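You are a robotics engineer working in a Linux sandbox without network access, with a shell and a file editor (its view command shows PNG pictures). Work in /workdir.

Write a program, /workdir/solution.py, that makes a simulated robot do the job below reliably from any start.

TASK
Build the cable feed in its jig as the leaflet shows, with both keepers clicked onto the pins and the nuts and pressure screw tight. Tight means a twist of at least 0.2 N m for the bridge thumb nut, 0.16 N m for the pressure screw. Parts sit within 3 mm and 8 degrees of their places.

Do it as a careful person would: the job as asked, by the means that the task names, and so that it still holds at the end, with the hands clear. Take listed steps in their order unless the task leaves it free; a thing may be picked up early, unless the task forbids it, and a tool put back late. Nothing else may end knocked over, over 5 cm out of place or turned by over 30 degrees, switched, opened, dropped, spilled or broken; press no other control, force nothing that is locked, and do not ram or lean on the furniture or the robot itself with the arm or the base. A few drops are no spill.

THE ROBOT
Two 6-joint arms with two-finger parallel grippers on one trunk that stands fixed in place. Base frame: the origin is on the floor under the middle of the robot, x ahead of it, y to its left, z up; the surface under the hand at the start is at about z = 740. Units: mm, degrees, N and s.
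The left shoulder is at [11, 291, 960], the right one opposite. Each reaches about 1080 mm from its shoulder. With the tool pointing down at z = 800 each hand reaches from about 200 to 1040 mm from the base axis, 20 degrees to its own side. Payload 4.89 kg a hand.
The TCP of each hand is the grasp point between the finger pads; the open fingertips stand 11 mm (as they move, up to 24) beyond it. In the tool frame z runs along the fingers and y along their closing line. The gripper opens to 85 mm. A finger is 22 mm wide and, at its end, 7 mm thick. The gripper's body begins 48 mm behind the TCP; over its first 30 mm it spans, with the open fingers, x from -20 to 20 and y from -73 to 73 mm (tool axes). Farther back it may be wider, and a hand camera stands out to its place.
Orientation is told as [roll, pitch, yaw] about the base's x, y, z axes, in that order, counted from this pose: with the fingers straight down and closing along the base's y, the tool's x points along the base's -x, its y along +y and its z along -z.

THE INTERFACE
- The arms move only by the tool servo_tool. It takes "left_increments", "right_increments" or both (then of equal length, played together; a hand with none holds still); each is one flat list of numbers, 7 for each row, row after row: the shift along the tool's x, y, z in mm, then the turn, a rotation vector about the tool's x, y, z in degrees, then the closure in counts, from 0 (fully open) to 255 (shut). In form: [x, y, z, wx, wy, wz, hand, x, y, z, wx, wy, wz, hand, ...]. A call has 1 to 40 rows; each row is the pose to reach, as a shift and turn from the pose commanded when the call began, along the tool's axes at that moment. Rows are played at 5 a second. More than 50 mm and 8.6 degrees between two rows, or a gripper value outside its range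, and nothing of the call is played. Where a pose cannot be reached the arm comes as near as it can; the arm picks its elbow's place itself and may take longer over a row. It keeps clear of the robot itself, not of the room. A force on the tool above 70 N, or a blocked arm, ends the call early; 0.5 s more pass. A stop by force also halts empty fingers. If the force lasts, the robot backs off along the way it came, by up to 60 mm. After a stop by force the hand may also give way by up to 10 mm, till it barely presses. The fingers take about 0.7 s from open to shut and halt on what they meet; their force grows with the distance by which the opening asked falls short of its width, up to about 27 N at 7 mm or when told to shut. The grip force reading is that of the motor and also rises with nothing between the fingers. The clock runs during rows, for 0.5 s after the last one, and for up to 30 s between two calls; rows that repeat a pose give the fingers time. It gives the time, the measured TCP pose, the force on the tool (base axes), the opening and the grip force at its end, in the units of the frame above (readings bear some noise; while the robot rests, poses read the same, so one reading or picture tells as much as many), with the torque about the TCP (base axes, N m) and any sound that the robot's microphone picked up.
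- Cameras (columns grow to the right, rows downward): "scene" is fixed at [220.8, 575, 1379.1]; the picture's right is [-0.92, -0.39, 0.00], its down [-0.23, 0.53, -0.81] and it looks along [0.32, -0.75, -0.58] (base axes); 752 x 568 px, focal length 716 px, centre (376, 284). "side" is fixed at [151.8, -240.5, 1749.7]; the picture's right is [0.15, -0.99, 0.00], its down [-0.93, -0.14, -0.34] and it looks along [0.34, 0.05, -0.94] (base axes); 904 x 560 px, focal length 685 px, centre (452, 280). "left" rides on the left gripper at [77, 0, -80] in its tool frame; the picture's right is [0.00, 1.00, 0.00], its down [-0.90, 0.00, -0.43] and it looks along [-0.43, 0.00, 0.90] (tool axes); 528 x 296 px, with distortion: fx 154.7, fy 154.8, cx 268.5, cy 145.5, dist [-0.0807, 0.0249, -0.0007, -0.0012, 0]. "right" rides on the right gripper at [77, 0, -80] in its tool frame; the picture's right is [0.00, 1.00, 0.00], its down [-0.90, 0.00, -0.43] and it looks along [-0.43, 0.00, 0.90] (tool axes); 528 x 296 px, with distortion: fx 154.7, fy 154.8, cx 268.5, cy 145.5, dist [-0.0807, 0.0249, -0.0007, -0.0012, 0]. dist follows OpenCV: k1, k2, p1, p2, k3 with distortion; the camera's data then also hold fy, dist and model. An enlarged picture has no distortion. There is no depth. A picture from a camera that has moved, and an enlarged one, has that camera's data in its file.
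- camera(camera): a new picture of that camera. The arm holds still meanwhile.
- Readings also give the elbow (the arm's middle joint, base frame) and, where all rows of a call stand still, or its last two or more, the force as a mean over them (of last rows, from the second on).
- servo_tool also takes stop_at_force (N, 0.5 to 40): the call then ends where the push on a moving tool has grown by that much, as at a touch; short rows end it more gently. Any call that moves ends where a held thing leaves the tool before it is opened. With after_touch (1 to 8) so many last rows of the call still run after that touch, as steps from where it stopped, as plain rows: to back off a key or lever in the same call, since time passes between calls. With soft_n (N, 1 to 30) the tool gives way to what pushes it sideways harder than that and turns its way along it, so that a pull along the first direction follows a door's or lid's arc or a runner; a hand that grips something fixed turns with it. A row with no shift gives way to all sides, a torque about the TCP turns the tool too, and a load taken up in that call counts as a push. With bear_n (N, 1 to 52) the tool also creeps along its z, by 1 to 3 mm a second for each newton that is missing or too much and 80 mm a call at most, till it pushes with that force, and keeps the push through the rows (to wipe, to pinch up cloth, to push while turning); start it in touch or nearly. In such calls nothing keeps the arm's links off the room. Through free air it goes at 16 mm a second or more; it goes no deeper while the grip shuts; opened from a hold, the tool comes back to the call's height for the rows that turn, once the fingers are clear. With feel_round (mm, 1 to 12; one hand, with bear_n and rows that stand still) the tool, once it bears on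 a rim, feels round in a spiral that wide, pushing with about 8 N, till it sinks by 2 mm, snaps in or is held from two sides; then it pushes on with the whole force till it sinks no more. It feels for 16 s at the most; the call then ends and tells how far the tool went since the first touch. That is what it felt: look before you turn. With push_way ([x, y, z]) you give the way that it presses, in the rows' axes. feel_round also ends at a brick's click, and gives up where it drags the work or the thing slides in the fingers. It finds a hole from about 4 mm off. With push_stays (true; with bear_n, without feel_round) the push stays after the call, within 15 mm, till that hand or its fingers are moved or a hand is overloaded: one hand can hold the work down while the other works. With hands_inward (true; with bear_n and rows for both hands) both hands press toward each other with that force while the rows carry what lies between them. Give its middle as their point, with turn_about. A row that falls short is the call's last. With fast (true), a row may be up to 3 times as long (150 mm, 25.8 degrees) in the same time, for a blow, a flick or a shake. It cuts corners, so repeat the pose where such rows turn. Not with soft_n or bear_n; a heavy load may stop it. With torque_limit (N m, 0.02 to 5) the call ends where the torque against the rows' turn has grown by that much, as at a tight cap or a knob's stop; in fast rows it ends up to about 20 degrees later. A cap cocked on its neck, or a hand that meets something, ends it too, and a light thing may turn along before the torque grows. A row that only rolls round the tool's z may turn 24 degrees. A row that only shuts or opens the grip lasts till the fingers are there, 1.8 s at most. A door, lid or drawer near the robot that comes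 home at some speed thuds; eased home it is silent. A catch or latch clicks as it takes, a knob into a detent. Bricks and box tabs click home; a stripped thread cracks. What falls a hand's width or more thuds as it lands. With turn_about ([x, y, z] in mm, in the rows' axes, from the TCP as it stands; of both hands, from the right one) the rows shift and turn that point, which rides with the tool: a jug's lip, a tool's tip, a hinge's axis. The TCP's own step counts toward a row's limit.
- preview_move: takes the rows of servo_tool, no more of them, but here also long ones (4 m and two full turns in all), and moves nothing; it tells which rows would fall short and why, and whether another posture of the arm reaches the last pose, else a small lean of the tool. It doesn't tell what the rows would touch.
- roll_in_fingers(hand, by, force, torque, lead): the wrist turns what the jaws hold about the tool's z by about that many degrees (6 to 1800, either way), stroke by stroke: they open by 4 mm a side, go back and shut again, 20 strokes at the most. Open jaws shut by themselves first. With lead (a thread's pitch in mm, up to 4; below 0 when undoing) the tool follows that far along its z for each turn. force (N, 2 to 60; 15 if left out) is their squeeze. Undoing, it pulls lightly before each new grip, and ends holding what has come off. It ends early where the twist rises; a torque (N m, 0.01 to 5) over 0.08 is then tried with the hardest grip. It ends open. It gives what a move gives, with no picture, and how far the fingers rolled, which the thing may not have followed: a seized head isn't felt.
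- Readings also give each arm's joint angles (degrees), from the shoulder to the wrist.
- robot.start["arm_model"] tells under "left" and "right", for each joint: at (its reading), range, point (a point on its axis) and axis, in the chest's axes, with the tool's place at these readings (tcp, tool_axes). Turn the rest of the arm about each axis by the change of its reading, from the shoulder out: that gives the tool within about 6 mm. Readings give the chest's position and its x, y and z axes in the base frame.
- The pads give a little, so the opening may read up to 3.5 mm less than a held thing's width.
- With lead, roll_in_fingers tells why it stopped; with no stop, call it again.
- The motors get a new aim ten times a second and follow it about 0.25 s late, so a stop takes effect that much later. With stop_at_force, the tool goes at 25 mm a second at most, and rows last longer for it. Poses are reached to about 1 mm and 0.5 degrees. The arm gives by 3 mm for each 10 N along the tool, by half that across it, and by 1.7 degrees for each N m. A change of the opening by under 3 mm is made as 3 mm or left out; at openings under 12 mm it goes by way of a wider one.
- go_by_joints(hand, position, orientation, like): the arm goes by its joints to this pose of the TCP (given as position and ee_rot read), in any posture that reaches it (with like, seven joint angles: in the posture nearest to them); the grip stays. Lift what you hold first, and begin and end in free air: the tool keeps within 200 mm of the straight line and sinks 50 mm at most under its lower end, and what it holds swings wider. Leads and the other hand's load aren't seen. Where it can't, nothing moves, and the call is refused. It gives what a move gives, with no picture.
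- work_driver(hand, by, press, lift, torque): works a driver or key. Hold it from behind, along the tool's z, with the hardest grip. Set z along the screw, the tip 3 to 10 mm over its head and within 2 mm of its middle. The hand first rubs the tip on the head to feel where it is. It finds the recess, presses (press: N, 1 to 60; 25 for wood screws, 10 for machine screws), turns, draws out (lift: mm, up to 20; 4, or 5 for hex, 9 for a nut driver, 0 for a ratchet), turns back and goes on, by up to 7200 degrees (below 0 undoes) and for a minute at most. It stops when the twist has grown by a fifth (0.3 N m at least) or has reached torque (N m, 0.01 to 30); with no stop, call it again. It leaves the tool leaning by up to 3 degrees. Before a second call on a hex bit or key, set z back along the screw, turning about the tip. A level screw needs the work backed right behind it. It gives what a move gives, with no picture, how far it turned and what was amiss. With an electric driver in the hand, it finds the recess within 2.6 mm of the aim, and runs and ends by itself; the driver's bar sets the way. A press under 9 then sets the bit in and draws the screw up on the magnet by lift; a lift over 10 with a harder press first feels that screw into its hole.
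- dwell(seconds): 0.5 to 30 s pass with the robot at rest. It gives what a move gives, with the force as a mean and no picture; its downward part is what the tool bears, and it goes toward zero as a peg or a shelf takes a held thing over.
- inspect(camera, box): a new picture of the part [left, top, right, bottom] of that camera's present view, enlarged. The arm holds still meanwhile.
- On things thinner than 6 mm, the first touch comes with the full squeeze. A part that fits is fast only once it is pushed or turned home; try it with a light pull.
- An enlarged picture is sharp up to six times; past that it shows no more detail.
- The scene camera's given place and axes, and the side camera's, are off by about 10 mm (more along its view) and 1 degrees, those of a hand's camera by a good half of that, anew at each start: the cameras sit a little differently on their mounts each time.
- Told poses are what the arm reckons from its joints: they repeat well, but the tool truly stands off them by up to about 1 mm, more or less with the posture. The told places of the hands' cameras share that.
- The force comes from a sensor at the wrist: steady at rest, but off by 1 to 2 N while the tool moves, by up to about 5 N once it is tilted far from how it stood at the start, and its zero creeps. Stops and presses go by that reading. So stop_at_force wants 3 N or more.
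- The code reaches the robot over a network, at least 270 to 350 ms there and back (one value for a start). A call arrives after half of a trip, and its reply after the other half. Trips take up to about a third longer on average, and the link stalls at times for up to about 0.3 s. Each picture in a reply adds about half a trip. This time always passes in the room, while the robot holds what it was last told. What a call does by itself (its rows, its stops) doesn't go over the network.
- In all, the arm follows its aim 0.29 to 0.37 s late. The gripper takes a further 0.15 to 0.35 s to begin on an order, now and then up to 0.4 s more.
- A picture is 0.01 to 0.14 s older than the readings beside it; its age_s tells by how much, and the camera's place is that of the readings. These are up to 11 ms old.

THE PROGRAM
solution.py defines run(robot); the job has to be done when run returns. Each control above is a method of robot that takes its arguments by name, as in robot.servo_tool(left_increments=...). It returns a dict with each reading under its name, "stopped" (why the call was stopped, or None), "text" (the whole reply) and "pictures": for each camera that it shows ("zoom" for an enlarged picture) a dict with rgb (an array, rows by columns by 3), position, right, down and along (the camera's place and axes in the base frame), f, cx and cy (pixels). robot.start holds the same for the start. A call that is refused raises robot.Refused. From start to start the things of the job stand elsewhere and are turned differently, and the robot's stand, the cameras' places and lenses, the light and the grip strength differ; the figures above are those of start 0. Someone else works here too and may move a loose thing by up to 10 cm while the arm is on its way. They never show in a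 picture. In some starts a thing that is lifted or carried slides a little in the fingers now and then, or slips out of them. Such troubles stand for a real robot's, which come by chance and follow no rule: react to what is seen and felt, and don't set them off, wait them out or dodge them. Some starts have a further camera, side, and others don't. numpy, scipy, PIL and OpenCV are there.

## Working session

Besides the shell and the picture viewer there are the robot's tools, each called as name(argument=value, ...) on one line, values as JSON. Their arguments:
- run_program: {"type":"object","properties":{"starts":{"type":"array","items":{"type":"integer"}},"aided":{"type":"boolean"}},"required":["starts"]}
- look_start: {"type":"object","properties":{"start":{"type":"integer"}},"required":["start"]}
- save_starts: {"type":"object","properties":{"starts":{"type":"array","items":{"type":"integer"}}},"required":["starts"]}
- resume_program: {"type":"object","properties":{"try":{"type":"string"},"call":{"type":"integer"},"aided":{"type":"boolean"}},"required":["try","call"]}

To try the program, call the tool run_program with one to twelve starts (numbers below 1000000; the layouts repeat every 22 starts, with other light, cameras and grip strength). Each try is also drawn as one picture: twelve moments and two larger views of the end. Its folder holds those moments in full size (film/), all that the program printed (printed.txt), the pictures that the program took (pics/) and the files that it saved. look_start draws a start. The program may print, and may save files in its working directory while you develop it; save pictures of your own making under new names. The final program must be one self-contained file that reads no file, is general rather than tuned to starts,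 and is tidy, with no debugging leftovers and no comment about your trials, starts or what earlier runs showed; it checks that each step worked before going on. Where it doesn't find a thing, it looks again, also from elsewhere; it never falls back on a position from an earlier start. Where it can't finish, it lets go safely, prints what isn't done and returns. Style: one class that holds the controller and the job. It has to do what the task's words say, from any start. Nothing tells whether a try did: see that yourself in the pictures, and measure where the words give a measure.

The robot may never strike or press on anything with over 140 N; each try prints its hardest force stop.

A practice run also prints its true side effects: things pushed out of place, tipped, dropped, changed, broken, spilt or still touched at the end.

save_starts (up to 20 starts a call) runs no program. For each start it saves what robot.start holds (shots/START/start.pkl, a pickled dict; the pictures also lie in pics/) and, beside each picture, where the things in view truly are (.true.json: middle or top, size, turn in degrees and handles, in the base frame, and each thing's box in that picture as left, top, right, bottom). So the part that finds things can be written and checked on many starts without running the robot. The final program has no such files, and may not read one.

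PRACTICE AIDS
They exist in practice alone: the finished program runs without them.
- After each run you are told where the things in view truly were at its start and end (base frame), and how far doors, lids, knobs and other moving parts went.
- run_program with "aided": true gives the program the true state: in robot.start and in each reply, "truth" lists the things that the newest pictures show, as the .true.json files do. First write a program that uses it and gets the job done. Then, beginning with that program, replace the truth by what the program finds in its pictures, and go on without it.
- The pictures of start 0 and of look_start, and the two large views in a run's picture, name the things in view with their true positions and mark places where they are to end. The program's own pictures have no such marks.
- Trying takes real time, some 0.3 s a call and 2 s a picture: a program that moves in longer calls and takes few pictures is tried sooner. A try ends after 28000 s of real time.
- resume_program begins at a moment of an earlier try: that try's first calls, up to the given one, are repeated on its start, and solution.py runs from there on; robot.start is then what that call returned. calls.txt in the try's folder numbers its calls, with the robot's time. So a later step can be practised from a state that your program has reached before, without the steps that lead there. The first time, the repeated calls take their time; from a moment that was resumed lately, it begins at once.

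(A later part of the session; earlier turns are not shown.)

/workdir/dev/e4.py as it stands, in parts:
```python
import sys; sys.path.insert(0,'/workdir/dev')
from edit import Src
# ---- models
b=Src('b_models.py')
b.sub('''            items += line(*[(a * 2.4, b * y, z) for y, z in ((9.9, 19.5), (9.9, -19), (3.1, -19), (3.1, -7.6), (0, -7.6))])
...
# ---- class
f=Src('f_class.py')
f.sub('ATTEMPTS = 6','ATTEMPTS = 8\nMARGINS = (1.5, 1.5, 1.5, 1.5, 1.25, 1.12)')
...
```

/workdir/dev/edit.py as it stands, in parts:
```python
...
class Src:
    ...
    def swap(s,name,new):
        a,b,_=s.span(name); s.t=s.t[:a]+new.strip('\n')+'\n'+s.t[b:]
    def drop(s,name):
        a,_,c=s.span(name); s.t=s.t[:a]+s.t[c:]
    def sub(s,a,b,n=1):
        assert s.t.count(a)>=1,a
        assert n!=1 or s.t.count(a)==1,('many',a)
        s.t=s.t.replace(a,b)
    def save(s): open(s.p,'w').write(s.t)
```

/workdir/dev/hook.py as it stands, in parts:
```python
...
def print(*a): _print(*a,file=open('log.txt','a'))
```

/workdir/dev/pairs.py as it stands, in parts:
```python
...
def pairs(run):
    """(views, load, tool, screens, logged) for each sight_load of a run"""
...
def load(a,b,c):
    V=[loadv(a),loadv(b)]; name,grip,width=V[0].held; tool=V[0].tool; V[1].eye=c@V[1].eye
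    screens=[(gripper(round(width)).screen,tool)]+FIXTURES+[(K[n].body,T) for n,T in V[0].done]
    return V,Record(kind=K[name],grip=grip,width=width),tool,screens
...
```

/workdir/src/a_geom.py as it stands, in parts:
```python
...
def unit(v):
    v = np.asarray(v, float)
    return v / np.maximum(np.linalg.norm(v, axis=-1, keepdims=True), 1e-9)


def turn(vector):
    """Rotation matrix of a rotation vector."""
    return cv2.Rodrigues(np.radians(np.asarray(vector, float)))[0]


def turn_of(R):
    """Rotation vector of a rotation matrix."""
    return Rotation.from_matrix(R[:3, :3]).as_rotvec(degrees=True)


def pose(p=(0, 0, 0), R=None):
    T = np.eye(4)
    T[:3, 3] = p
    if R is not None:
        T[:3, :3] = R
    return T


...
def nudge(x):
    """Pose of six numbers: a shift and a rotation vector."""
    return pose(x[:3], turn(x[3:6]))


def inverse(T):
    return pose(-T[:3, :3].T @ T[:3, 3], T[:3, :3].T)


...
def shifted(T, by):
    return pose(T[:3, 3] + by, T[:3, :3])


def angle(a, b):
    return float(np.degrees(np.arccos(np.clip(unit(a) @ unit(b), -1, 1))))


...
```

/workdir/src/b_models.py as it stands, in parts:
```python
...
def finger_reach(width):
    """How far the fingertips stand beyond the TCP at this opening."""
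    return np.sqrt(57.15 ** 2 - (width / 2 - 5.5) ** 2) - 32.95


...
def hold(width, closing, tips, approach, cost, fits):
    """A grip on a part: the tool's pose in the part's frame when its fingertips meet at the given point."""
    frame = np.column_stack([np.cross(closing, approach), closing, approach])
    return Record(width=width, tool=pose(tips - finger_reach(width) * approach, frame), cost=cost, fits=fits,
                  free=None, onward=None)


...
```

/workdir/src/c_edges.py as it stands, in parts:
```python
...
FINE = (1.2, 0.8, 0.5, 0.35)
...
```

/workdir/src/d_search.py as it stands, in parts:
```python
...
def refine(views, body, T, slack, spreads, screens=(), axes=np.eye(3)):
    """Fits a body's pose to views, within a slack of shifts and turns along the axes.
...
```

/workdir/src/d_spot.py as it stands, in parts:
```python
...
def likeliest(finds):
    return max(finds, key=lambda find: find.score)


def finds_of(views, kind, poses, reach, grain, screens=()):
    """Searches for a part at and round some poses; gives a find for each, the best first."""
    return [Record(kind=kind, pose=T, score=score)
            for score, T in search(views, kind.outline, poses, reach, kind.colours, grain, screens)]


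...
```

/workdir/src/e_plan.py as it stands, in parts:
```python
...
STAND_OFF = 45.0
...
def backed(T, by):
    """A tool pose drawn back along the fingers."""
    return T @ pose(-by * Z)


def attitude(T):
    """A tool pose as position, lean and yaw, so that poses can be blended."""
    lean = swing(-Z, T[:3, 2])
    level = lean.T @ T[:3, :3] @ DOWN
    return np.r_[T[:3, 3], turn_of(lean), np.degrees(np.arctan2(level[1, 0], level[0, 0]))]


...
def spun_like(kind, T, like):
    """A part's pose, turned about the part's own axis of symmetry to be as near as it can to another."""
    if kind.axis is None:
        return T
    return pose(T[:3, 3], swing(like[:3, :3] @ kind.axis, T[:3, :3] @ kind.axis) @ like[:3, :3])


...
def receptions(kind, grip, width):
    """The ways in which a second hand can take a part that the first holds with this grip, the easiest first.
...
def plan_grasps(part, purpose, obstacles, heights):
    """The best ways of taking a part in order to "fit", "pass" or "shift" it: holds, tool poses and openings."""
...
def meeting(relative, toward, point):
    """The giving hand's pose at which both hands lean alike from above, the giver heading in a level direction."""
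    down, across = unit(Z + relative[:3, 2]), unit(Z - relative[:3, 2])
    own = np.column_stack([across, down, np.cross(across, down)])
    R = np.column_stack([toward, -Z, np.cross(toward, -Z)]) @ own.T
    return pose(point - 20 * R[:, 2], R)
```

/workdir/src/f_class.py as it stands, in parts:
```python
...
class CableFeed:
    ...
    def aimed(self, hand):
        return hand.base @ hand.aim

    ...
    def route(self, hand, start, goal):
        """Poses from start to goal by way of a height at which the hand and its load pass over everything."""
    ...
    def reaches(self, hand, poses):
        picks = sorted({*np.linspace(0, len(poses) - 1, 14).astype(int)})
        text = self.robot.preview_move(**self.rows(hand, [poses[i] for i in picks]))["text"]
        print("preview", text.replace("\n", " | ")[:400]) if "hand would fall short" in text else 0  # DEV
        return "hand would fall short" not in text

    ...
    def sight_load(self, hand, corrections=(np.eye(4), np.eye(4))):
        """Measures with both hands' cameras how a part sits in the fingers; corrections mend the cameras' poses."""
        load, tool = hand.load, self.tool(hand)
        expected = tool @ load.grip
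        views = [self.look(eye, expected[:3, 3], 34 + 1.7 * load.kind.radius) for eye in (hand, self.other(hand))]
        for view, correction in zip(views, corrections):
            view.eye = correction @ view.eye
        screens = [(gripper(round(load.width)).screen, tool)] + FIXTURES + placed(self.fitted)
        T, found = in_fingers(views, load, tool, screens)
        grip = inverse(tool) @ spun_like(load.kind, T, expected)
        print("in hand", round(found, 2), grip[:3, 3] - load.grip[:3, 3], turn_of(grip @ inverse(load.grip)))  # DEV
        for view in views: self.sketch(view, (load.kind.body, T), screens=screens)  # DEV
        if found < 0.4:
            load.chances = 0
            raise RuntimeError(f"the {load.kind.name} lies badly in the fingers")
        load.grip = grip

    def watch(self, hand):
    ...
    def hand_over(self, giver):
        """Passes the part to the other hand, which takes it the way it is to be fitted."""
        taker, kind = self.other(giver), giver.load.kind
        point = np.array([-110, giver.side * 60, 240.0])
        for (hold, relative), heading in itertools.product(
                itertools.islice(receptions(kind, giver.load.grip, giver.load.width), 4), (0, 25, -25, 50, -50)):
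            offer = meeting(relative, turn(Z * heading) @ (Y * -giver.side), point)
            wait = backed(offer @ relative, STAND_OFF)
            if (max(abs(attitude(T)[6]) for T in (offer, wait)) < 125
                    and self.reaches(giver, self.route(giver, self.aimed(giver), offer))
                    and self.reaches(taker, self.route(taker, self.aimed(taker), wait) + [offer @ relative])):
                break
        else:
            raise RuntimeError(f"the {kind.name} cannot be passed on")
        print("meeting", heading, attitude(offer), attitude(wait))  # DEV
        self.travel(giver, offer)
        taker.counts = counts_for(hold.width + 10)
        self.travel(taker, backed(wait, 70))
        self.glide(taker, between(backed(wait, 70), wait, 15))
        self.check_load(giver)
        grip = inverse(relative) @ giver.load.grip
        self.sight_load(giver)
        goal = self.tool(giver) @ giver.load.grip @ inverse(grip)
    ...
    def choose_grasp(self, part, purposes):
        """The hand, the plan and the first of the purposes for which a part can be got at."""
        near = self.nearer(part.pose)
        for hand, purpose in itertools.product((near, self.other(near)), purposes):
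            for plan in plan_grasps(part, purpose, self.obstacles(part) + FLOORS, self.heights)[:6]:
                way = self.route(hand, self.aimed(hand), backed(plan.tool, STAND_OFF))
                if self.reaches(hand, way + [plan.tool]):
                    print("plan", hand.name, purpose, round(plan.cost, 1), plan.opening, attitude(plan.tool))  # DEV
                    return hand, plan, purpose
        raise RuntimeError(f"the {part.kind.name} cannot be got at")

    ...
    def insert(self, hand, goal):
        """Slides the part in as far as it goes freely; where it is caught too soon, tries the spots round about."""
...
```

```bash
cd /workdir && cat src/d_spot.py src/e_plan.py
```

```text
# ---------------------------------------------------------------- recognising loose parts

def ground(x, y):
    """The height of the board or the table."""
    return np.where((x > BOARD[0]) & (x < BOARD[1]) & (y > BOARD[2]) & (y < BOARD[3]), 0.0, TABLE_Z)


def float_of(kind, T):
    """How high a part at a pose stands over the ground."""
    points = carry(T, kind.body.skin)
    return (points[:, 2] - ground(points[:, 0], points[:, 1])).min()


def put_down(kind, T):
    """A seen pose, set exactly on the ground or in its holder if it nearly rests there."""
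    R = T[:3, :3]
    if kind.axis is not None:
        axis = R @ kind.axis
        level = unit(np.cross(Z, axis + 1e-6 * X))
        R = np.roll(np.column_stack([axis, level, np.cross(axis, level)]), kind.axis.argmax(), 1)
    for home in kind.homes:
        if gap(home, T)[0] < 5 and alike(kind, home, T) < 14:
            return pose((*T[:2, 3], home[2, 3]))
    up = max((R @ twin[:3, :3] @ unit(rest) for twin in kind.twins for rest in kind.rests), key=lambda up: up[2])
    T = pose(T[:3, 3], swing(up, Z) @ R if angle(up, Z) < 8 else R)
    return shifted(T, -Z * float_of(kind, T)) if abs(float_of(kind, T)) < 3 else T


def likeliest(finds):
    return max(finds, key=lambda find: find.score)


def finds_of(views, kind, poses, reach, grain, screens=()):
    """Searches for a part at and round some poses; gives a find for each, the best first."""
    return [Record(kind=kind, pose=T, score=score)
            for score, T in search(views, kind.outline, poses, reach, kind.colours, grain, screens)]


def settle(views, find, grain, screens=FIXTURES):
    """Fits a find that is nearly right to the edges in the views."""
    T, _ = refine(views, find.kind.body, find.pose, [8, 8, 8, 15, 15, 15], grain * np.array([3, 2, 1.5, 1]), screens)
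    return finds_of(views, find.kind, [T], 0, grain, screens)[0]


def climb(views, find, grain):
    """Tilts, turns and lifts a find for as long as that makes it score better."""
    twist = min(12, 300 / find.kind.radius)
    for _ in range(6):
        T = find.pose
        tries = [pose(T[:3, 3], turn(a * axis) @ T[:3, :3]) for axis in (X * 9, Y * 9, Z * twist / 2) for a in SIDES]
        tries += [shifted(T, a * Z * rise) for a in SIDES for rise in (3, 8)]
        better = finds_of(views, find.kind, tries, 4 * grain, grain)[0]
        if better.score < find.score + 0.005:
            break
        find = better
    return likeliest([find, settle(views, find, grain)])


def recognise(views, kind, spot, reach, grain, hints=()):
    """The likeliest find of a part that lies near a spot; hints are poses worth trying."""
    poses = [shifted(T, (*spot, ground(*spot))) for T in kind.lying]
    for outward in (X, -X, Y, -Y):
        if ground(*(spot + kind.radius * outward[:2])) < ground(*(spot - kind.radius * outward[:2])):
            poses += [shifted(T, (*spot, TABLE_Z - ground(*spot))) for T in kind.lying]
            for T, tilt in itertools.product(kind.lying, (12, 24, 36)):
                T = pose((*spot, 0), turn(np.cross(Z, outward) * tilt) @ T[:3, :3])
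                poses.append(shifted(T, -Z * float_of(kind, T)))
    leads = []
    for find in finds_of(views, kind, poses, reach, grain):
        if len(leads) < 3 and all(alike(kind, find.pose, other.pose) > 25 for other in leads):
            leads.append(find)
    if leads[0].score > 0.35:
        leads = [climb(views, find, grain) for find in leads]
    for hint in [*hints, *kind.homes]:
        if np.linalg.norm(hint[:2, 3] - spot) < reach + 10:
            leads.append(settle(views, finds_of(views, kind, [hint], 5, grain, FIXTURES)[0], grain))
            leads[-1].score += 0.08
    return likeliest(leads)


def polish(views, find):
    """Fits a find closely to near views; the part is taken to rest squarely unless the views say otherwise."""
    kind = find.kind
    T, found = refine(views, kind.body, find.pose, [3, 3, 3, 8, 8, 8], FINE, FIXTURES)
    for tilt in (X * 9, X * -9, Y * 9, Y * -9) * (found < 0.75):
        start = pose(find.pose[:3, 3], turn(tilt) @ find.pose[:3, :3])
        T, found = max((T, found), refine(views, kind.body, start, [6, 6, 6, 12, 12, 12], (4, 3, 2, *FINE), FIXTURES),
                       key=lambda fit: fit[1])
    rested, kept = refine(views, kind.body, put_down(kind, T), [3, 3, 0.4, 0.3, 0.3, 5], (2, *FINE), FIXTURES)
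    return Record(kind=kind, pose=put_down(kind, rested) if kept > found - 0.08 else T, score=find.score, found=found)


def in_fingers(views, load, tool, screens):
    """Where the views show a held part, which may have slid and turned between the pads, and how well they show it."""
    kind, pads = load.kind, tool @ pose((finger_reach(load.width) - 6) * Z)
    expected, step = tool @ load.grip, min(8, 130 / kind.radius)
    slides = [pads @ nudge((0, 0, z, 0, tilt, 0)) @ inverse(pads) @ expected
              for z in np.arange(-4.5, 9.1, 1.5) for tilt in step * np.arange(-(27 // step), 27 // step + 1)]
    leads = finds_of(views, kind, [spun_like(kind, T, expected) for T in slides], 6, 0.7, screens)[:3]
    fits = [refine(views, kind.body, T, [2, 1, 2, 0.7, 4, 0.7], (1.8, *FINE), screens, tool[:3, :3])
            for T in [expected] + [lead.pose for lead in leads]]
    print("   fits", [round(f, 2) for _, f in fits], [round(lead.score, 2) for lead in leads])  # DEV
    return max([(fits[0][0], fits[0][1] + 0.02), *fits[1:]], key=lambda fit: fit[1])


def silhouette(view, body, T):
    """The pixels of a view that a body covers."""
    mask = np.zeros(view.size[::-1], np.uint8)
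    boxes = list(zip(body.low, body.high))
    for radius, centre, axis, half in body.rods:
        boxes.append([centre + a * np.where(np.eye(3)[axis], half, 0.9 * radius) for a in SIDES])
    for low, high in boxes:
        corners = carry(inverse(view.eye) @ T, list(itertools.product(*zip(low, high))))
        if corners[:, 2].min() > 10:
            cv2.fillConvexPoly(mask, cv2.convexHull(np.round(project(view, corners)).astype(np.int32)), 1)
    return mask


def disc(size):
    return cv2.getStructuringElement(cv2.MORPH_ELLIPSE, (int(size) | 1, int(size) | 1))


CELL = 3.0
GRID_X, GRID_Y = np.arange(-270, 301, CELL), np.arange(-480, 481, CELL)


def erase(views, body, T, colours):
    """Strikes a known thing's colours out of the survey views."""
    for view in views:
        view.free &= (cv2.dilate(silhouette(view, body, T), disc(5)) == 0) | ~np.isin(view.colours, colours)


def gather(views, masks, height, unseen=0.0):
    """The mean of the views' masks on the grid, at a height over the ground."""
    total, count = 0, 0
    for view, mask in zip(views, masks):
        pixels, shown = from_above(view, GRID_X, GRID_Y, ground(GRID_X[:, None], GRID_Y) + height)
        shown &= sample(view.hidden, pixels) == 0
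        total, count = total + shown * sample(mask.astype(np.float32), pixels), count + shown
    return np.where(count > 0, total / np.maximum(count, 1), unseen)


def keep_out(views):
    """The cells of the grid that are taken by large things beside the board, or lie beyond the table."""
    taken = gather(views, [~np.isin(view.colours, ("wood", "mat")) for view in views], 0, 1.0) > 0.5
    taken = (taken & (ground(GRID_X[:, None], GRID_Y) < 0)).astype(np.uint8)
    taken = binary_fill_holes(cv2.morphologyEx(taken, cv2.MORPH_CLOSE, disc(3))).astype(np.uint8)
    return cv2.morphologyEx(taken, cv2.MORPH_OPEN, disc(54 / CELL))


def on_table(taken):
    return taken * (GRID_X[:, None] > -190)


def leads_for(views, kind, taken, most):
    """Spots where the views show patches of a part's colours that nothing else explains."""
    heat = gather(views, [np.isin(view.colours, kind.colours) & view.free for view in views], 12).astype(np.float32)
    barred = (cv2.dilate(taken, disc(3)) > 0) | (cv2.blur(heat * on_table(taken), (13, 13)) > 0.06)
    heat = cv2.GaussianBlur(heat * ~barred, (0, 0), 0.35 * kind.radius / CELL)
    peaks = np.argwhere((heat == cv2.dilate(heat, disc(1.2 * kind.radius / CELL))) & (heat > 0.06))
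    peaks = peaks[np.argsort(-heat[tuple(peaks.T)])[:most]]
    return [np.array([GRID_X[i], GRID_Y[j]]) for i, j in peaks]


def best_views(views, spot, radius):
    """The three views that show a spot most directly."""
    def awkwardness(view):
        point = np.array([*spot, 10.0])
        ahead = carry(inverse(view.eye), point)
        pixel, room = project(view, ahead), min(radius, 30) * view.f / ahead[2]
        inside = (pixel > room).all() and (pixel < view.size - room).all()
        back = inverse(view.hand[1])
        clear = open_to(view.hand[0], carry(back, [point]), carry(back, view.eye[:3, 3]), 2)[0]
        return angle(view.eye[:3, 3] - point, Z) + 100 * (not (inside and clear))

    ranked = sorted(views, key=awkwardness)
    return ranked[:1] + [view for view in ranked[1:3] if awkwardness(view) < 100]


def overlap(a, b):
    """Whether two finds claim the same room."""
    return (gap(a.pose, b.pose)[0] < 12
            or clearance(carry(a.pose, a.kind.body.skin[::5]), [(b.kind.body, b.pose)]) < -4)


def take_stock(views, wanted, fitted):
    """Finds the wanted kinds of loose parts in survey views; gives them and the cells that large things take."""
    smalls = [coarse(view, view.point, 1.0) for view in views]
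    for small, view in zip(smalls, views):
        small.hidden = cv2.dilate(silhouette(small, *view.hand), disc(5))
        small.free = small.hidden == 0
    erase(smalls, JIG, np.eye(4), ("grey", "black", "red"))
    erase(smalls, HOLDERS, np.eye(4), ("grey",))
    for part in fitted:
        erase(smalls, part.kind.body, part.pose, part.kind.colours + ["grey", "black"])
    taken = keep_out(smalls)
    parts = []
    for group in LOOKALIKES:
        missing = [kind for kind in wanted if kind in group]
        kinds = [kind for kind in group if kind in missing]
        if not kinds:
            continue
        spots = [home[:2, 3] for kind in kinds for home in kind.homes]
        spots += [spot for spot in leads_for(smalls, kinds[0], taken, len(missing) + 2)
                  if all(np.linalg.norm(spot - home) > 9 for home in spots)]
        readings = [{kind.name: recognise(best_views(views, spot, kind.radius), kind, spot, 8 + 0.35 * kind.radius, 1.2)
                     for kind in kinds} for spot in spots]
        things, table = list(parts), []
        for reading in sorted(readings, key=lambda reading: -likeliest(reading.values()).score):
            print("   ", [(f.kind.name, f.pose[:3, 3].round(), round(f.score, 2)) for f in reading.values()]) if VERBOSE else 0  # DEV
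            if not any(overlap(likeliest(reading.values()), thing) for thing in things):
                things.append(likeliest(reading.values()))
                table.append([reading[kind.name] for kind in missing])
        scores = np.reshape([[find.score for find in row] for row in table], (-1, len(missing)))
        for i, j in zip(*linear_sum_assignment(np.maximum(scores, 0.6), maximize=True)):
            if scores[i, j] > 0.6:
                parts.append(table[i][j])
                parts[-1].pose = put_down(missing[j], parts[-1].pose)
                erase(smalls, missing[j].body, table[i][j].pose, missing[j].colours + ["grey", "black"])
    return parts, taken
VERBOSE = False  # DEV


# ---------------------------------------------------------------- planning grips and ways

TRAVEL_Z = 160.0
STAND_OFF = 45.0


def upright(tips, yaw=0.0):
    """The pose of the open tool that points down with its fingertips at a point."""
    return pose(np.array(tips) + finger_reach(85) * Z, turn(Z * yaw) @ DOWN)


def backed(T, by):
    """A tool pose drawn back along the fingers."""
    return T @ pose(-by * Z)


def attitude(T):
    """A tool pose as position, lean and yaw, so that poses can be blended."""
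    lean = swing(-Z, T[:3, 2])
    level = lean.T @ T[:3, :3] @ DOWN
    return np.r_[T[:3, 3], turn_of(lean), np.degrees(np.arctan2(level[1, 0], level[0, 0]))]


def between(A, B, stride, twist=8.0):
    """Poses from A to B, at most a stride and a twist apart."""
    a, b = attitude(A), attitude(B)
    shift, lean, yaw = map(np.linalg.norm, np.split(b - a, (3, 6)))
    n = int(max(shift / stride, (lean + yaw) / twist)) + 1
    return [pose(x[:3], turn(x[3:6]) @ turn(Z * x[6]) @ DOWN) for x in np.linspace(a, b, n + 1)[1:]]


def leans_and_yaws(poses):
    """How far each of many tool poses leans, and how far it is turned about the vertical."""
    level = poses[:, :3, :3] @ DOWN
    yaws = np.arctan2(level[:, 1, 0] - level[:, 0, 1], level[:, 0, 0] + level[:, 1, 1])
    return np.degrees(np.arccos(np.clip(level[:, 2, 2], -1, 1))), np.degrees(yaws)


def spun_like(kind, T, like):
    """A part's pose, turned about the part's own axis of symmetry to be as near as it can to another."""
    if kind.axis is None:
        return T
    return pose(T[:3, 3], swing(like[:3, :3] @ kind.axis, T[:3, :3] @ kind.axis) @ like[:3, :3])


def heights_of(taken):
    """How high the large things beside the board may rise over each cell of the grid."""
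    depth = CELL * cv2.distanceTransform(on_table(taken).astype(np.uint8), cv2.DIST_L2, 5)
    return TABLE_Z + np.where(depth > 0, np.minimum(1.8 * depth + 5, 280), -20).astype(np.float32)


def height_at(heights, points):
    cells = np.round((points[:, :2] - (GRID_X[0], GRID_Y[0])) / CELL).astype(int)
    return heights[tuple(np.clip(cells, 0, np.array(heights.shape) - 1).T)]


def room_for(T, width, obstacles, heights):
    """The least distance of the hand, at a pose and an opening, from the things round it."""
    points = carry(T, gripper(round(width)).skin)
    return min(clearance(points, obstacles, 6.0), 0.5 * (points[:, 2] - height_at(heights, points)).min() + 1)


def receptions(kind, grip, width):
    """The ways in which a second hand can take a part that the first holds with this grip, the easiest first.

    Yields its hold and its pose in the first hand's frame.
    """
    options = [(hold, grip @ twin @ hold.tool) for hold in kind.holds for twin in kind.twins]
    options = [(hold, T) for hold, T in options if angle(T[:3, 2], Z) > 70]
    shut, open_ = ([(gripper(round(width + play)), np.eye(4))] for play in (0, 9))
    for hold, T in sorted(options, key=lambda option: option[0].cost + angle(option[1][:3, 2], Z) / 15)[:60]:
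        coming, holding = gripper(round(hold.width + 10)).skin, gripper(round(hold.width)).skin
        if (all(clearance(carry(backed(T, by), coming), shut, 4) > 2 for by in (0, 12, 30))
                and all(clearance(carry(pose(Z * by) @ T, holding), open_, 4) > 2 for by in (0, 12, 30))):
            yield hold, T


def is_free(kind, hold):
    """Whether the hand in a hold keeps off the part, but for its pads."""
    if hold.free is None:
        hold.free = clearance(carry(hold.tool, gripper(round(hold.width)).skin), [(kind.body, np.eye(4))]) > -0.7
    return hold.free


def onward_cost(kind, hold):
    """How awkward it is to hand a part over from a hold."""
    if hold.onward is None:
        costs = (other.cost / 2 + max(angle(T[:3, 2], Z) - 90, 0) / 5
                 for other, T in receptions(kind, inverse(hold.tool), hold.width))
        hold.onward = next(costs, np.inf)
    return hold.onward


def plan_grasps(part, purpose, obstacles, heights):
    """The best ways of taking a part in order to "fit", "pass" or "shift" it: holds, tool poses and openings."""
    kind = part.kind
    holds = kind.holds if purpose == "fit" else kind.catches
    tools = (part.pose @ kind.twins[:, None] @ np.array([hold.tool for hold in holds])).reshape(-1, 4, 4)
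    leans, yaws = leans_and_yaws(tools)
    costs = np.tile([hold.cost for hold in holds], len(kind.twins)) + leans / 8 + np.abs(yaws) / 60
    costs += 12 * np.abs(tools[:, 2, 1]) * (purpose != "fit")
    bottom = carry(part.pose, kind.body.skin)[:, 2].min()
    costs[(leans > 52) | (np.abs(yaws) > 112) | (tools[:, 2, 3] < bottom + 12)] = np.inf
    plans, tried = [], set()
    for i in np.argsort(costs):
        hold, T = holds[i % len(holds)], tools[i]
        if not np.isfinite(costs[i]) or len(tried) > 1500 or sum(plan.cost < costs[i] for plan in plans) > 2:
            break
        mark = (T.round(1) + 0.0).tobytes()
        if mark in tried:
            continue
        tried.add(mark)
        least = room_for(T, hold.width, obstacles, heights) if is_free(kind, hold) else 0
        cost = costs[i] + (onward_cost(kind, hold) if purpose == "pass" and least > 1.5 else 0)
        if least <= 1.5 or not np.isfinite(cost):
            continue
        way = [backed(T, by) for by in (0, 10, 25)] + [shifted(backed(T, STAND_OFF), Z * by) for by in (0, 40, 100)]
        for play in (14, 8):
            room = min(least, *(room_for(step, hold.width + play, obstacles, heights) for step in way))
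            if room > 1.5:
                plans.append(Record(hold=hold, tool=T, opening=hold.width + play,
                                    cost=cost + 2 * max(4 - room, 0) + (14 - play) / 4))
    return sorted(plans, key=lambda plan: plan.cost)


def free_spot(kind, obstacles, heights, side):
    """A spot on the ground with room for a part and the hand, as near to the board's end on one side as may be."""
    def merit(spot):
        near = spot + np.array([[0, 0, 8], [0, 0, 40], [0, 0, 100]])
        rim = spot + (kind.radius + 25) * np.array([X, -X, Y, -Y])
        if (ground(rim[:, 0], rim[:, 1]) != spot[2]).any() or height_at(heights, rim).max() > TABLE_Z:
            return -np.inf
        return clearance(near, obstacles, kind.radius + 55) - np.linalg.norm(spot - (-70, side * 200, 0)) / 30

    spots = [np.array([x, y, ground(x, y)]) for x in range(-110, 190, 15) for y in range(-420, 421, 15) if abs(y) > 90]
    return max(spots, key=merit)


def laying_pose(load, spot, obstacles, heights):
    """The tool pose that lays a held part on a spot, in a way that it rests if the hand has room for that."""
    kind = load.kind
    twins = kind.twins[::1 if kind.axis is None else 2]
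    poses = np.array([shifted(T @ twin, spot) for T in kind.lying for twin in twins])
    tools = poses @ inverse(load.grip)
    leans, yaws = leans_and_yaws(tools)
    for i in np.argsort(leans + [alike(kind, T, np.eye(4)) / 10 for T in poses]):
        if leans[i] < 50 and abs(yaws[i]) < 105 and room_for(tools[i], load.width + 9, obstacles, heights) > 1.5:
            return tools[i]
    depth = max(carry(load.grip, kind.body.skin)[:, 2].max(), finger_reach(load.width) + 2)
    return pose(spot + depth * Z, DOWN)


def meeting(relative, toward, point):
    """The giving hand's pose at which both hands lean alike from above, the giver heading in a level direction."""
    down, across = unit(Z + relative[:3, 2]), unit(Z - relative[:3, 2])
    own = np.column_stack([across, down, np.cross(across, down)])
    R = np.column_stack([toward, -Z, np.cross(toward, -Z)]) @ own.T
    return pose(point - 20 * R[:, 2], R)
```

```bash
cd /workdir && cat dev/pairs.py dev/t_g56b.py dev/hook.py dev/h_job.py dev/edit.py dev/lib.py; ls runs | tail -30
```

```text
from lib import *
import re,os
K={k.name:k for k in LEAFLET}
def pairs(run):
    """(views, load, tool, screens, logged) for each sight_load of a run"""
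    F=sorted(glob.glob(run+'/v*_sight_load.pkl')); L=open(run+'/log.txt').read().splitlines(); seen=[]; rec=[]
    for l in L:
        nums=lambda l:[float(x) for x in re.findall(r'-?\d+\.?\d*',l)]
        if l.startswith('jig seen'): n=nums(l); seen.append(nudge(n[1:7]) if n[0]>0.4 else np.eye(4))
        if l.startswith('in hand'): rec.append((seen[0]@inverse(seen[1]) if len(seen)==2 else np.eye(4),nums(l))); seen=[]
    for k,(c,log) in enumerate(rec):
        yield F[2*k],F[2*k+1],c,log
def load(a,b,c):
    V=[loadv(a),loadv(b)]; name,grip,width=V[0].held; tool=V[0].tool; V[1].eye=c@V[1].eye
    screens=[(gripper(round(width)).screen,tool)]+FIXTURES+[(K[n].body,T) for n,T in V[0].done]
    return V,Record(kind=K[name],grip=grip,width=width),tool,screens
if __name__=='__main__':
  for run in sorted(glob.glob('runs/01[79]_*')):
    if not glob.glob(run+'/v*_sight_load.pkl'): continue
    d={'left':[],'right':[]}
    for a,b,c,log in pairs(run): d[pickle.load(open(a,'rb'))['who']].append(log[1:4])
    print(run,[(k,np.median(v,0).round(2),(1.48*np.median(np.abs(v-np.median(v,0)),0)).round(2)) for k,v in d.items() if v])
from lib import *
K={k.name:k for k in LEAFLET}
for corr in (np.eye(4),pose((-.55,-.16,-.09)),nudge([.13,-.11,-.02,.01,.01,.01])@inverse(nudge([.68,.05,.07,0,.06,.04]))):
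  V=[loadv(f'runs/019_start56/v{n}_08_sight_load.pkl') for n in (104,105)]
  name,grip,width=V[0].held; kind=K[name]; tool=V[0].tool
  V[1].eye=corr@V[1].eye
  screens=[(gripper(round(width)).screen,tool)]+FIXTURES+[(K[n].body,T) for n,T in V[0].done]
  T,f=in_fingers(V,Record(kind=kind,grip=grip,width=width),tool,screens)
  g=inverse(tool)@T; print(round(f,2),g[:3,3]-grip[:3,3],turn_of(g@inverse(grip)))
print(tool, V[0].eye@inverse(V[0].lens), sep='\n')
import pickle, time, os, base64, zlib, traceback
np.set_printoptions(suppress=True, linewidth=250, precision=2, legacy='1.25')
KIND={k.name:k for k,_ in STEPS}
def slim(v):
    d={k:x for k,x in vars(v).items() if k not in('smooth','smaller','hand')}
    d['tool']=v.hand[1]; d['width']=v.width; return d
class Counter:
    def __init__(s,r): s.r=r; s.n=0; s.start=r.start; s.Refused=r.Refused
    def __getattr__(s,k):
        f=getattr(s.r,k)
        def g(**a):
            s.n+=1; rep=f(**a)
            for l in rep.get('text','').splitlines():
                if any(w in l.lower() for w in('sound','click','thud','crack','heard')): print('  SOUND',s.n,l[:200])
            return rep
        return g
class Dev(CableFeed):
    n=0; tag=''
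    def __init__(self,robot): CableFeed.__init__(self,Counter(robot))
    def look(self,hand,point,span):
        v=CableFeed.look(self,hand,point,span); v.width=round(self.width(hand)); v.who=hand.name; v.base=hand.base; v.lens=hand.lens
        import sys; who=sys._getframe(1).f_code.co_name
        v.name=f'v{self.n:03d}_{self.tag}_{who}'; self.n+=1
        v.held=(hand.load.kind.name,hand.load.grip,hand.load.width) if hand.load else None
        v.done=[(p.kind.name,p.pose) for p in self.fitted]
        if who not in('calibrate','find_bench'): pickle.dump(slim(v),open(v.name+'.pkl','wb'))
        return v
    def trace(self,hand,options):
        r=self.reply
        if r['stopped'] or options:
            print('  call',self.robot.n,hand.name,options,'at',self.tool(hand)[:3,3],'off aim',(self.tool(hand)-self.aimed(hand))[:3,3],'F',self.read(hand,'wrist_force'),'w',self.width(hand),'|',(r['stopped'] or '')[:90])
    def sketch(self,v,*items,screens=()):
        im=v.rgb[:,:,::-1].copy(); back=inverse(v.eye); self.k=getattr(self,'k',0)+1
        for body,T in items:
            _,px,_,_=seen_edges(v,body,back@T,[(b,back@P) for b,P in [v.hand,*screens]])
            for p in px.round().astype(int): im[p[1],p[0]]=(0,255,0)
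        cv2.putText(im,v.name,(3,13),0,0.45,(0,0,255),1)
        cv2.imwrite(f's{v.name[1:]}_{self.k%10}.jpg',im,[cv2.IMWRITE_JPEG_QUALITY,93])
    def save(self):
        pack=lambda L:[{**vars(p),'kind':p.kind.name} for p in L]
        hs=[{**vars(h),'optics':{**h.optics,'rgb':None},'load':None} for h in self.hands]
        st=dict(hands=hs,loose=pack(self.loose),fitted=pack(self.fitted),heights=self.heights.astype(np.int16),calls=self.robot.n,n=self.n)
        open(f'state{len(self.fitted):02d}.txt','w').write(base64.b64encode(zlib.compress(pickle.dumps(st))).decode())
    @classmethod
    def restore(cls,robot,text):
        st=pickle.loads(zlib.decompress(base64.b64decode(text)))
        j=cls.__new__(cls); j.robot=Counter(robot); j.robot.n=st['calls']; j.n=st['n']; j.heard=''; j.troubles=(RuntimeError,ValueError,robot.Refused)
        j.hands=[Record(**h) for h in st['hands']]; j.left,j.right=j.hands
        for h in j.hands: h.optics['rgb']=np.zeros((296,528,3),np.uint8)
        un=lambda L:[Record(**{**p,'kind':KIND[p['kind']]}) for p in L]
        j.loose,j.fitted,j.heights=un(st['loose']),un(st['fitted']),st['heights'].astype(np.float32)
        j.reply=j.robot.dwell(seconds=0.5)
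        return j
_print=print
def print(*a): _print(*a,file=open('log.txt','a'))
def run(robot):
    j=Dev.restore(robot,STATE) if STATE else Dev(robot)
    t0=time.time()
    try:
        if not STATE: j.prepare()
        for kind,seat in STEPS[len(j.fitted):UNTIL]:
            j.reply=j.robot.dwell(seconds=0.5); j.save(); j.tag=f'{len(j.fitted):02d}'
            print('=== step',len(j.fitted),kind.name,'call',j.robot.n,'clock',j.reply['clock'],'real',round(time.time()-t0))
            j.step(kind,seat)
        j.reply=j.robot.dwell(seconds=0.5); j.save()
        print('=== end call',j.robot.n)
    except Exception:
        print(traceback.format_exc()); _print('FAILED at',len(j.fitted))
    j.withdraw()
import re
class Src:
    def __init__(s,p): s.p='/workdir/src/'+p; s.t=open(s.p).read()
    def span(s,name):
        m=re.search(r'^( *)(@[^\n]*\n *)?def '+name+r'\(',s.t,re.M); assert m,name
        ind=m.group(1); rest=s.t[m.end():]
        e=re.search(r'\n\n+(?= {0,%d}\S)'%len(ind),rest)
        return m.start(), (m.end()+e.start()+1 if e else len(s.t)), (m.end()+e.end() if e else len(s.t))
    def swap(s,name,new):
        a,b,_=s.span(name); s.t=s.t[:a]+new.strip('\n')+'\n'+s.t[b:]
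    def drop(s,name):
        a,_,c=s.span(name); s.t=s.t[:a]+s.t[c:]
    def sub(s,a,b,n=1):
        assert s.t.count(a)>=1,a
        assert n!=1 or s.t.count(a)==1,('many',a)
        s.t=s.t.replace(a,b)
    def save(s): open(s.p,'w').write(s.t)
import sys,glob,pickle,time,json
sys.path.insert(0,'/workdir')
exec(''.join(open(f).read() for f in sorted(glob.glob('/workdir/src/*.py'))))
np.set_printoptions(suppress=True, linewidth=200, precision=2)
def loadv(f):
    d=pickle.load(open(f,'rb')); v=Record(**d); v.smaller={}; v.smooth=np.log(cv2.GaussianBlur(v.rgb.astype(np.float32),(0,0),0.8)+25); v.hand=(gripper(v.width).jaws,v.tool); return v
def draw(v,items,s=1,screens=True,im=None):
    if im is None: im=cv2.resize(v.rgb[:,:,::-1].copy(),None,fx=s,fy=s,interpolation=cv2.INTER_CUBIC)
    back=inverse(v.eye)
    for it in items:
        body,T=it[:2]; col=it[2] if len(it)>2 else (0,255,0)
        _,px,_,_=seen_edges(v,body,back@T,[(v.hand[0],back@v.hand[1])] if screens else ())
        for p in px:
            q=((p+.5)*s-.5).round().astype(int); im[q[1],q[0]]=col
            if s>1: im[q[1]+1,q[0]]=col;im[q[1],q[0]+1]=col
    cv2.putText(im,getattr(v,'name',''),(3,13),0,0.45,(0,0,255),1)
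    return im
def tile(ims,cols,out='/workdir/pics/m.png'):
    h=max(i.shape[0] for i in ims);w=max(i.shape[1] for i in ims)
    ims=[np.pad(i,((0,h-i.shape[0]),(0,w-i.shape[1]),(0,0))) for i in ims]
    while len(ims)%cols: ims.append(np.zeros_like(ims[0]))
    cv2.imwrite(out,np.vstack([np.hstack(ims[i:i+cols]) for i in range(0,len(ims),cols)]))
013_start0
014_start15
014_start19
014_start3
014_start4
014_start5
014_start9
015_start9
016_start0
017_start25
017_start26
017_start27
017_start28
017_start31
017_start33
017_start34
017_start36
017_start37
017_start40
017_start41
017_start42
018_start33
019_start44
019_start48
019_start49
019_start51
019_start53
019_start56
019_start59
019_start63
```

```bash
cd /workdir && cp -r src src_bak_019 && cat > dev/t_inf.py <<'E'
from pairs import *
import sys
def new(views, load, tool, screens):
    kind, pads = load.kind, tool @ pose((finger_reach(load.width) - 6) * Z)
    expected, step = tool @ load.grip, min(8, 130 / kind.radius)
    slides = [pads @ nudge((0, 0, z, 0, tilt, 0)) @ inverse(pads) @ expected
              for z in np.arange(-4.5, 9.1, 1.5) for tilt in step * np.arange(-(27 // step), 27 // step + 1)]
    leads = finds_of(views, kind, [spun_like(kind, T, expected) for T in slides], 6, 0.7, screens)[:3]
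    starts=[shifted(expected, aside*tool[:3,1]) for aside in (0,-1.1,1.1)]+[l.pose for l in leads]
    out=[]
    for T in starts:
        T,found=refine(views, kind.body, T, [2, 1, 2, 0.7, 4, 0.7], (1.8, *FINE), screens, tool[:3, :3])
        s=finds_of(views,kind,[T],0,0.4,screens)[0].score
        g=inverse(tool)@spun_like(kind,T,expected)
        out.append((found,s,g[:3,3]-load.grip[:3,3],turn_of(g@inverse(load.grip))))
    return out
res=[]
for run in sorted(glob.glob('runs/01[79]_*'))[int(sys.argv[1])::2]:
    if not glob.glob(run+'/v*_sight_load.pkl'): continue
    for a,b,c,log in pairs(run):
        V,ld,tool,screens=load(a,b,c)
        res.append((a,ld.kind.name,log,new(V,ld,tool,screens)))
pickle.dump(res,open(f'dev/inf{sys.argv[1]}.pkl','wb'))
E
export OMP_NUM_THREADS=1 OPENBLAS_NUM_THREADS=1; (time python3 dev/t_inf.py 0) 2>&1 | tail -4 & (python3 dev/t_inf.py 1) 2>&1 | tail -3; wait
```

```text
real	1m58.972s
user	1m57.840s
sys	0m0.323s
```

```bash
cd /workdir && cat > dev/t_inf2.py <<'E'
import pickle,numpy as np
np.set_printoptions(suppress=True,precision=1,linewidth=200)
res=pickle.load(open('dev/inf0.pkl','rb'))+pickle.load(open('dev/inf1.pkl','rb'))
print(len(res))
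import collections
by=collections.defaultdict(list)
for a,name,log,out in res:
    old=max([(out[0][0]+.02,0)]+[(out[i][0],i) for i in (3,4,5)])[1]
    m=[f+s+0.03*(i<3) for i,(f,s,_,_) in enumerate(out)]; new=int(np.argmax(m))
    by[name].append((out[new][0],out[new][1]))
    d=np.linalg.norm(out[old][2]-out[new][2]); r=np.linalg.norm(out[old][3]-out[new][3])
    if d>0.6 or r>1.5 or out[new][0]<0.5:
        print(a[5:32],name,'old',old,np.round(out[old][:2],2).tolist(),out[old][2],out[old][3][1].round(1),'new',new,np.round(out[new][:2],2).tolist(),out[new][2],out[new][3][1].round(1))
for k,v in by.items(): print(k,len(v),np.percentile(v,[0,10,50],axis=0).T.round(2).tolist())
E
python3 dev/t_inf2.py
```

```text
309
017_start25/v056_03_sight_l axle pin old 0 [0.64, 0.56] [-0.  -1.1 -0.1] 0.0 new 4 [0.65, 0.6] [ 0.9 -1.2 -0.4] 0.2
017_start25/v110_09_sight_l cable guide old 3 [0.76, 0.87] [-0.  -0.8 -1.1] -0.0 new 1 [0.74, 0.88] [-0.3 -0.8 -0.3] 0.4
017_start27/v040_01_sight_l lower roller old 0 [0.75, 0.56] [ 1.6  0.3 -0.5] 0.0 new 2 [0.76, 0.57] [ 1.3  0.8 -0.3] 0.0
017_start27/v072_02_sight_l axle pin old 3 [0.48, 0.52] [ 11.9   4.9 -16.1] -27.1 new 3 [0.48, 0.52] [ 11.9   4.9 -16.1] -27.1
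017_start41/v027_00_sight_l lower roller old 0 [0.69, 0.61] [ 1.2 -0.1  1. ] 3.3 new 3 [0.69, 0.74] [ 1.7 -0.   0.5] 3.9
017_start41/v046_00_sight_l lower roller old 0 [0.54, 0.33] [ 0.4 -0.1 -0.3] 0.0 new 1 [0.57, 0.33] [-0.3 -1.1  0.7] 0.0
019_start44/v074_05_sight_l pin keeper old 0 [0.76, 0.94] [ 0.5 -0.3 -0.6] -2.1 new 1 [0.78, 0.92] [ 0.1 -0.9  0.1] -1.7
019_start53/v201_18_sight_l pressure screw old 0 [0.58, 0.66] [ 0.4 -0.1  0.2] 0.3 new 1 [0.56, 0.68] [ 0.6 -0.7 -0.6] -0.2
019_start56/v104_08_sight_l cable guide old 3 [0.51, 0.53] [2.6 0.1 2.3] 23.5 new 1 [0.78, 0.91] [-0.1 -1.1 -0.6] -1.1
019_start63/v027_00_sight_l lower roller old 5 [0.72, 0.63] [0.7 0.6 1.2] 0.7 new 2 [0.66, 0.78] [1.2 0.7 0.7] 1.7
019_start63/v067_04_sight_l pin keeper old 0 [0.73, 1.02] [-0.4  0.   0.3] -1.1 new 1 [0.75, 1.04] [-0.1 -0.7 -0.1] -1.0
019_start63/v076_05_sight_l pin keeper old 0 [0.77, 0.96] [-0.   0.  -0.3] -1.0 new 1 [0.81, 1.0] [-0.1 -0.7 -0.4] -1.3
019_start63/v149_13_sight_l post bushing old 0 [0.71, 0.98] [ 0.5 -0.2 -1.3] 0.6 new 2 [0.71, 1.0] [ 0.8  0.1 -1.8] 1.7
lower roller 44 [[0.57, 0.65, 0.77], [0.33, 0.42, 0.52]]
axle pin 31 [[0.48, 0.65, 0.69], [0.52, 0.52, 0.57]]
pin keeper 28 [[0.69, 0.75, 0.81], [0.89, 0.92, 1.02]]
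spring sleeve 30 [[0.71, 0.76, 0.83], [0.98, 1.03, 1.08]]
cable guide 39 [[0.65, 0.74, 0.78], [0.7, 0.83, 0.91]]
roller yoke 14 [[0.74, 0.74, 0.78], [0.8, 0.81, 0.86]]
top roller 15 [[0.61, 0.62, 0.67], [0.39, 0.4, 0.44]]
post bushing 35 [[0.66, 0.75, 0.77], [0.8, 0.93, 1.03]]
roller hood 15 [[0.75, 0.76, 0.84], [0.99, 1.02, 1.06]]
feed bridge 14 [[0.75, 0.76, 0.82], [0.74, 0.82, 0.87]]
thumb nut 29 [[0.71, 0.71, 0.75], [0.94, 0.98, 1.02]]
pressure screw 15 [[0.53, 0.55, 0.59], [0.56, 0.59, 0.62]]
```

```bash
cd /workdir && cat > /tmp/e1.py <<'E'
import sys; sys.path.insert(0,'/workdir/dev')
from edit import Src
s=Src('d_spot.py')
s.swap('in_fingers','''
def in_fingers(views, load, tool, screens):
    """Where the views show a held part, which may have slid and turned between the pads, and how well they show it."""
    kind, pads = load.kind, tool @ pose((finger_reach(load.width) - 6) * Z)
    expected, step = tool @ load.grip, min(8, 130 / kind.radius)
    slides = [pads @ nudge((0, 0, z, 0, tilt, 0)) @ inverse(pads) @ expected
              for z in np.arange(-4.5, 9.1, 1.5) for tilt in step * np.arange(-(27 // step), 27 // step + 1)]
    leads = finds_of(views, kind, [spun_like(kind, T, expected) for T in slides], 6, 0.7, screens)[:3]
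    starts = [(shifted(expected, aside * tool[:3, 1]), 0.04 - 0.02 * abs(aside)) for aside in (0, -1.1, 1.1)]
    finds = []
    for start, favour in starts + [(lead.pose, 0) for lead in leads]:
        T, found = refine(views, kind.body, start, [2, 1, 2, 0.7, 4, 0.7], (1.8, *FINE), screens, tool[:3, :3])
        score = finds_of(views, kind, [T], 0, 0.4, screens)[0].score
        finds.append(Record(pose=spun_like(kind, T, expected), found=found, score=score + found + favour))
    print("   fits", [(round(f.found, 2), round(f.score, 2)) for f in finds])  # DEV
    return likeliest(finds)
''')
s.save()
s=Src('e_plan.py')
s.drop('meeting')
s.sub('''def is_free(kind, hold):''','''def meetings(kind, grip, width, side):
    """The ways of passing a part on from the hand on one side, both hands leaning alike from above.

    Yields the taking hand's hold, its pose in the giving hand's frame, and the giving hand's pose.
    """
    for hold, relative in itertools.islice(receptions(kind, grip, width), 4):
        down, across = unit(Z + relative[:3, 2]), unit(Z - relative[:3, 2])
        for heading in (0, 25, -25, 50, -50):
            toward = turn(Z * heading) @ (Y * -side)
            R = np.column_stack([toward, -Z, np.cross(toward, -Z)]) @ np.array([across, down, np.cross(across, down)])
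            offer = pose((-110, side * 60, 240) - 20 * R[:, 2], R)
            if max(abs(attitude(T)[6]) for T in (offer, offer @ relative)) < 125:
                yield hold, relative, offer


def is_free(kind, hold):''')
s.swap('onward_cost','''
def onward_cost(kind, hold, side):
    """How awkward it is for the hand on one side to pass a part on from a hold."""
    if side not in hold.onward:
        costs = (other.cost / 2 + max(angle(T[:3, 2], Z) - 90, 0) / 5
                 for other, T, _ in meetings(kind, inverse(hold.tool), hold.width, side))
        hold.onward[side] = next(costs, np.inf)
    return hold.onward[side]
''')
s.sub('def plan_grasps(part, purpose, obstacles, heights):','def plan_grasps(part, purpose, side, obstacles, heights):')
s.sub('onward_cost(kind, hold) if','onward_cost(kind, hold, side) if')
s.save()
s=Src('b_models.py'); s.sub('onward=None','onward={}'); s.save()
s=Src('f_class.py')
s.sub('''        point = np.array([-110, giver.side * 60, 240.0])
        for (hold, relative), heading in itertools.product(
                itertools.islice(receptions(kind, giver.load.grip, giver.load.width), 4), (0, 25, -25, 50, -50)):
            offer = meeting(relative, turn(Z * heading) @ (Y * -giver.side), point)
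            wait = backed(offer @ relative, STAND_OFF)
            if (max(abs(attitude(T)[6]) for T in (offer, wait)) < 125
                    and self.reaches(giver, self.route(giver, self.aimed(giver), offer))
''','''        for hold, relative, offer in meetings(kind, giver.load.grip, giver.load.width, giver.side):
            wait = backed(offer @ relative, STAND_OFF)
            if (self.reaches(giver, self.route(giver, self.aimed(giver), offer))
''')
s.sub('print("meeting", heading, ','print("meeting", ')
s.sub('plan_grasps(part, purpose, self.obs','plan_grasps(part, purpose, hand.side, self.obs')
s.sub('''        T, found = in_fingers(views, load, tool, screens)
        grip = inverse(tool) @ spun_like(load.kind, T, expected)
        print("in hand", round(found, 2), grip''','''        find = in_fingers(views, load, tool, screens)
        grip = inverse(tool) @ find.pose  # DEV
        print("in hand", round(find.found, 2), grip''')
s.sub('(load.kind.body, T), screens=screens)  # DEV\n        if found < 0.4:\n            load.chances','(load.kind.body, find.pose), screens=screens)  # DEV\n        if find.found < 0.4:\n            load.chances')
s.sub('        load.grip = grip\n','        load.grip = inverse(tool) @ find.pose\n')
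s.save()
E
python3 /tmp/e1.py; cat dev/t_plan.py | head -30; grep -n -i "pop" runs/019_start56/log.txt | head; ls runs/019_start56 | grep -v -E "^(s|v)[0-9]" | head -40
```

```text
from lib import *
from t_survey import ALL
import os
for s in sys.argv[1:]:
    f=f'/tmp/stock{s}.pkl'
    if not os.path.exists(f):
        V=[loadv(f) for f in sorted(glob.glob(f'runs/011_start{s}/v*_survey.pkl'))]
        P,tk=take_stock(V,ALL,[]); pickle.dump(([(p.kind.name,p.pose,p.score) for p in P],tk),open(f,'wb'))
    P,tk=pickle.load(open(f,'rb')); K={k.name:k for k in ALL}
    P=[Record(kind=K[n],pose=put_down(K[n],T),score=c) for n,T,c in P]; H=heights_of(tk)
    print('start',s,len(P))
    for kind,_ in STEPS:
        c=[p for p in P if p.kind is kind]
        if not c: print('  missing',kind.name); continue
        p=c[0]; P=[q for q in P if q is not p]
        obs=FIXTURES+FLOORS+[(q.kind.body,q.pose) for q in P]
        t0=time.process_time(); L=plan_grasps(p,'fit',obs,H); how='direct'
        if not L: L=plan_grasps(p,'pass',obs,H); how='PASS'
        if not L: L=plan_grasps(p,'shift',obs,H); how='SHIFT '+str(free_spot(kind,obs[:2]+obs[3:],H,-1))
        if how=='direct' and L[0].cost<2.5: continue
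        print('  ',kind.name,p.pose[:3,3].round(),p.pose[2,:3].round(2),how,len(L),[(round(l.cost,1),l.opening,attitude(l.tool)[3:].round()) for l in L[:1]],
          round(L[0].hold.onward,1) if how=='PASS' and L else '','%.1fs'%(time.process_time()-t0),flush=True)
194:  SOUND 396 heard: pop
199:  SOUND 399 heard: pop
203:  SOUND 403 heard: pop
calls.txt
film
film.png
log.txt
pics
printed.txt
solution.py
state00.txt
state01.txt
state02.txt
state03.txt
state04.txt
state05.txt
state06.txt
state07.txt
state08.txt
state09.txt
state10.txt
state11.txt
state12.txt
state13.txt
state14.txt
state15.txt
state16.txt
state17.txt
state18.txt
state19.txt
```

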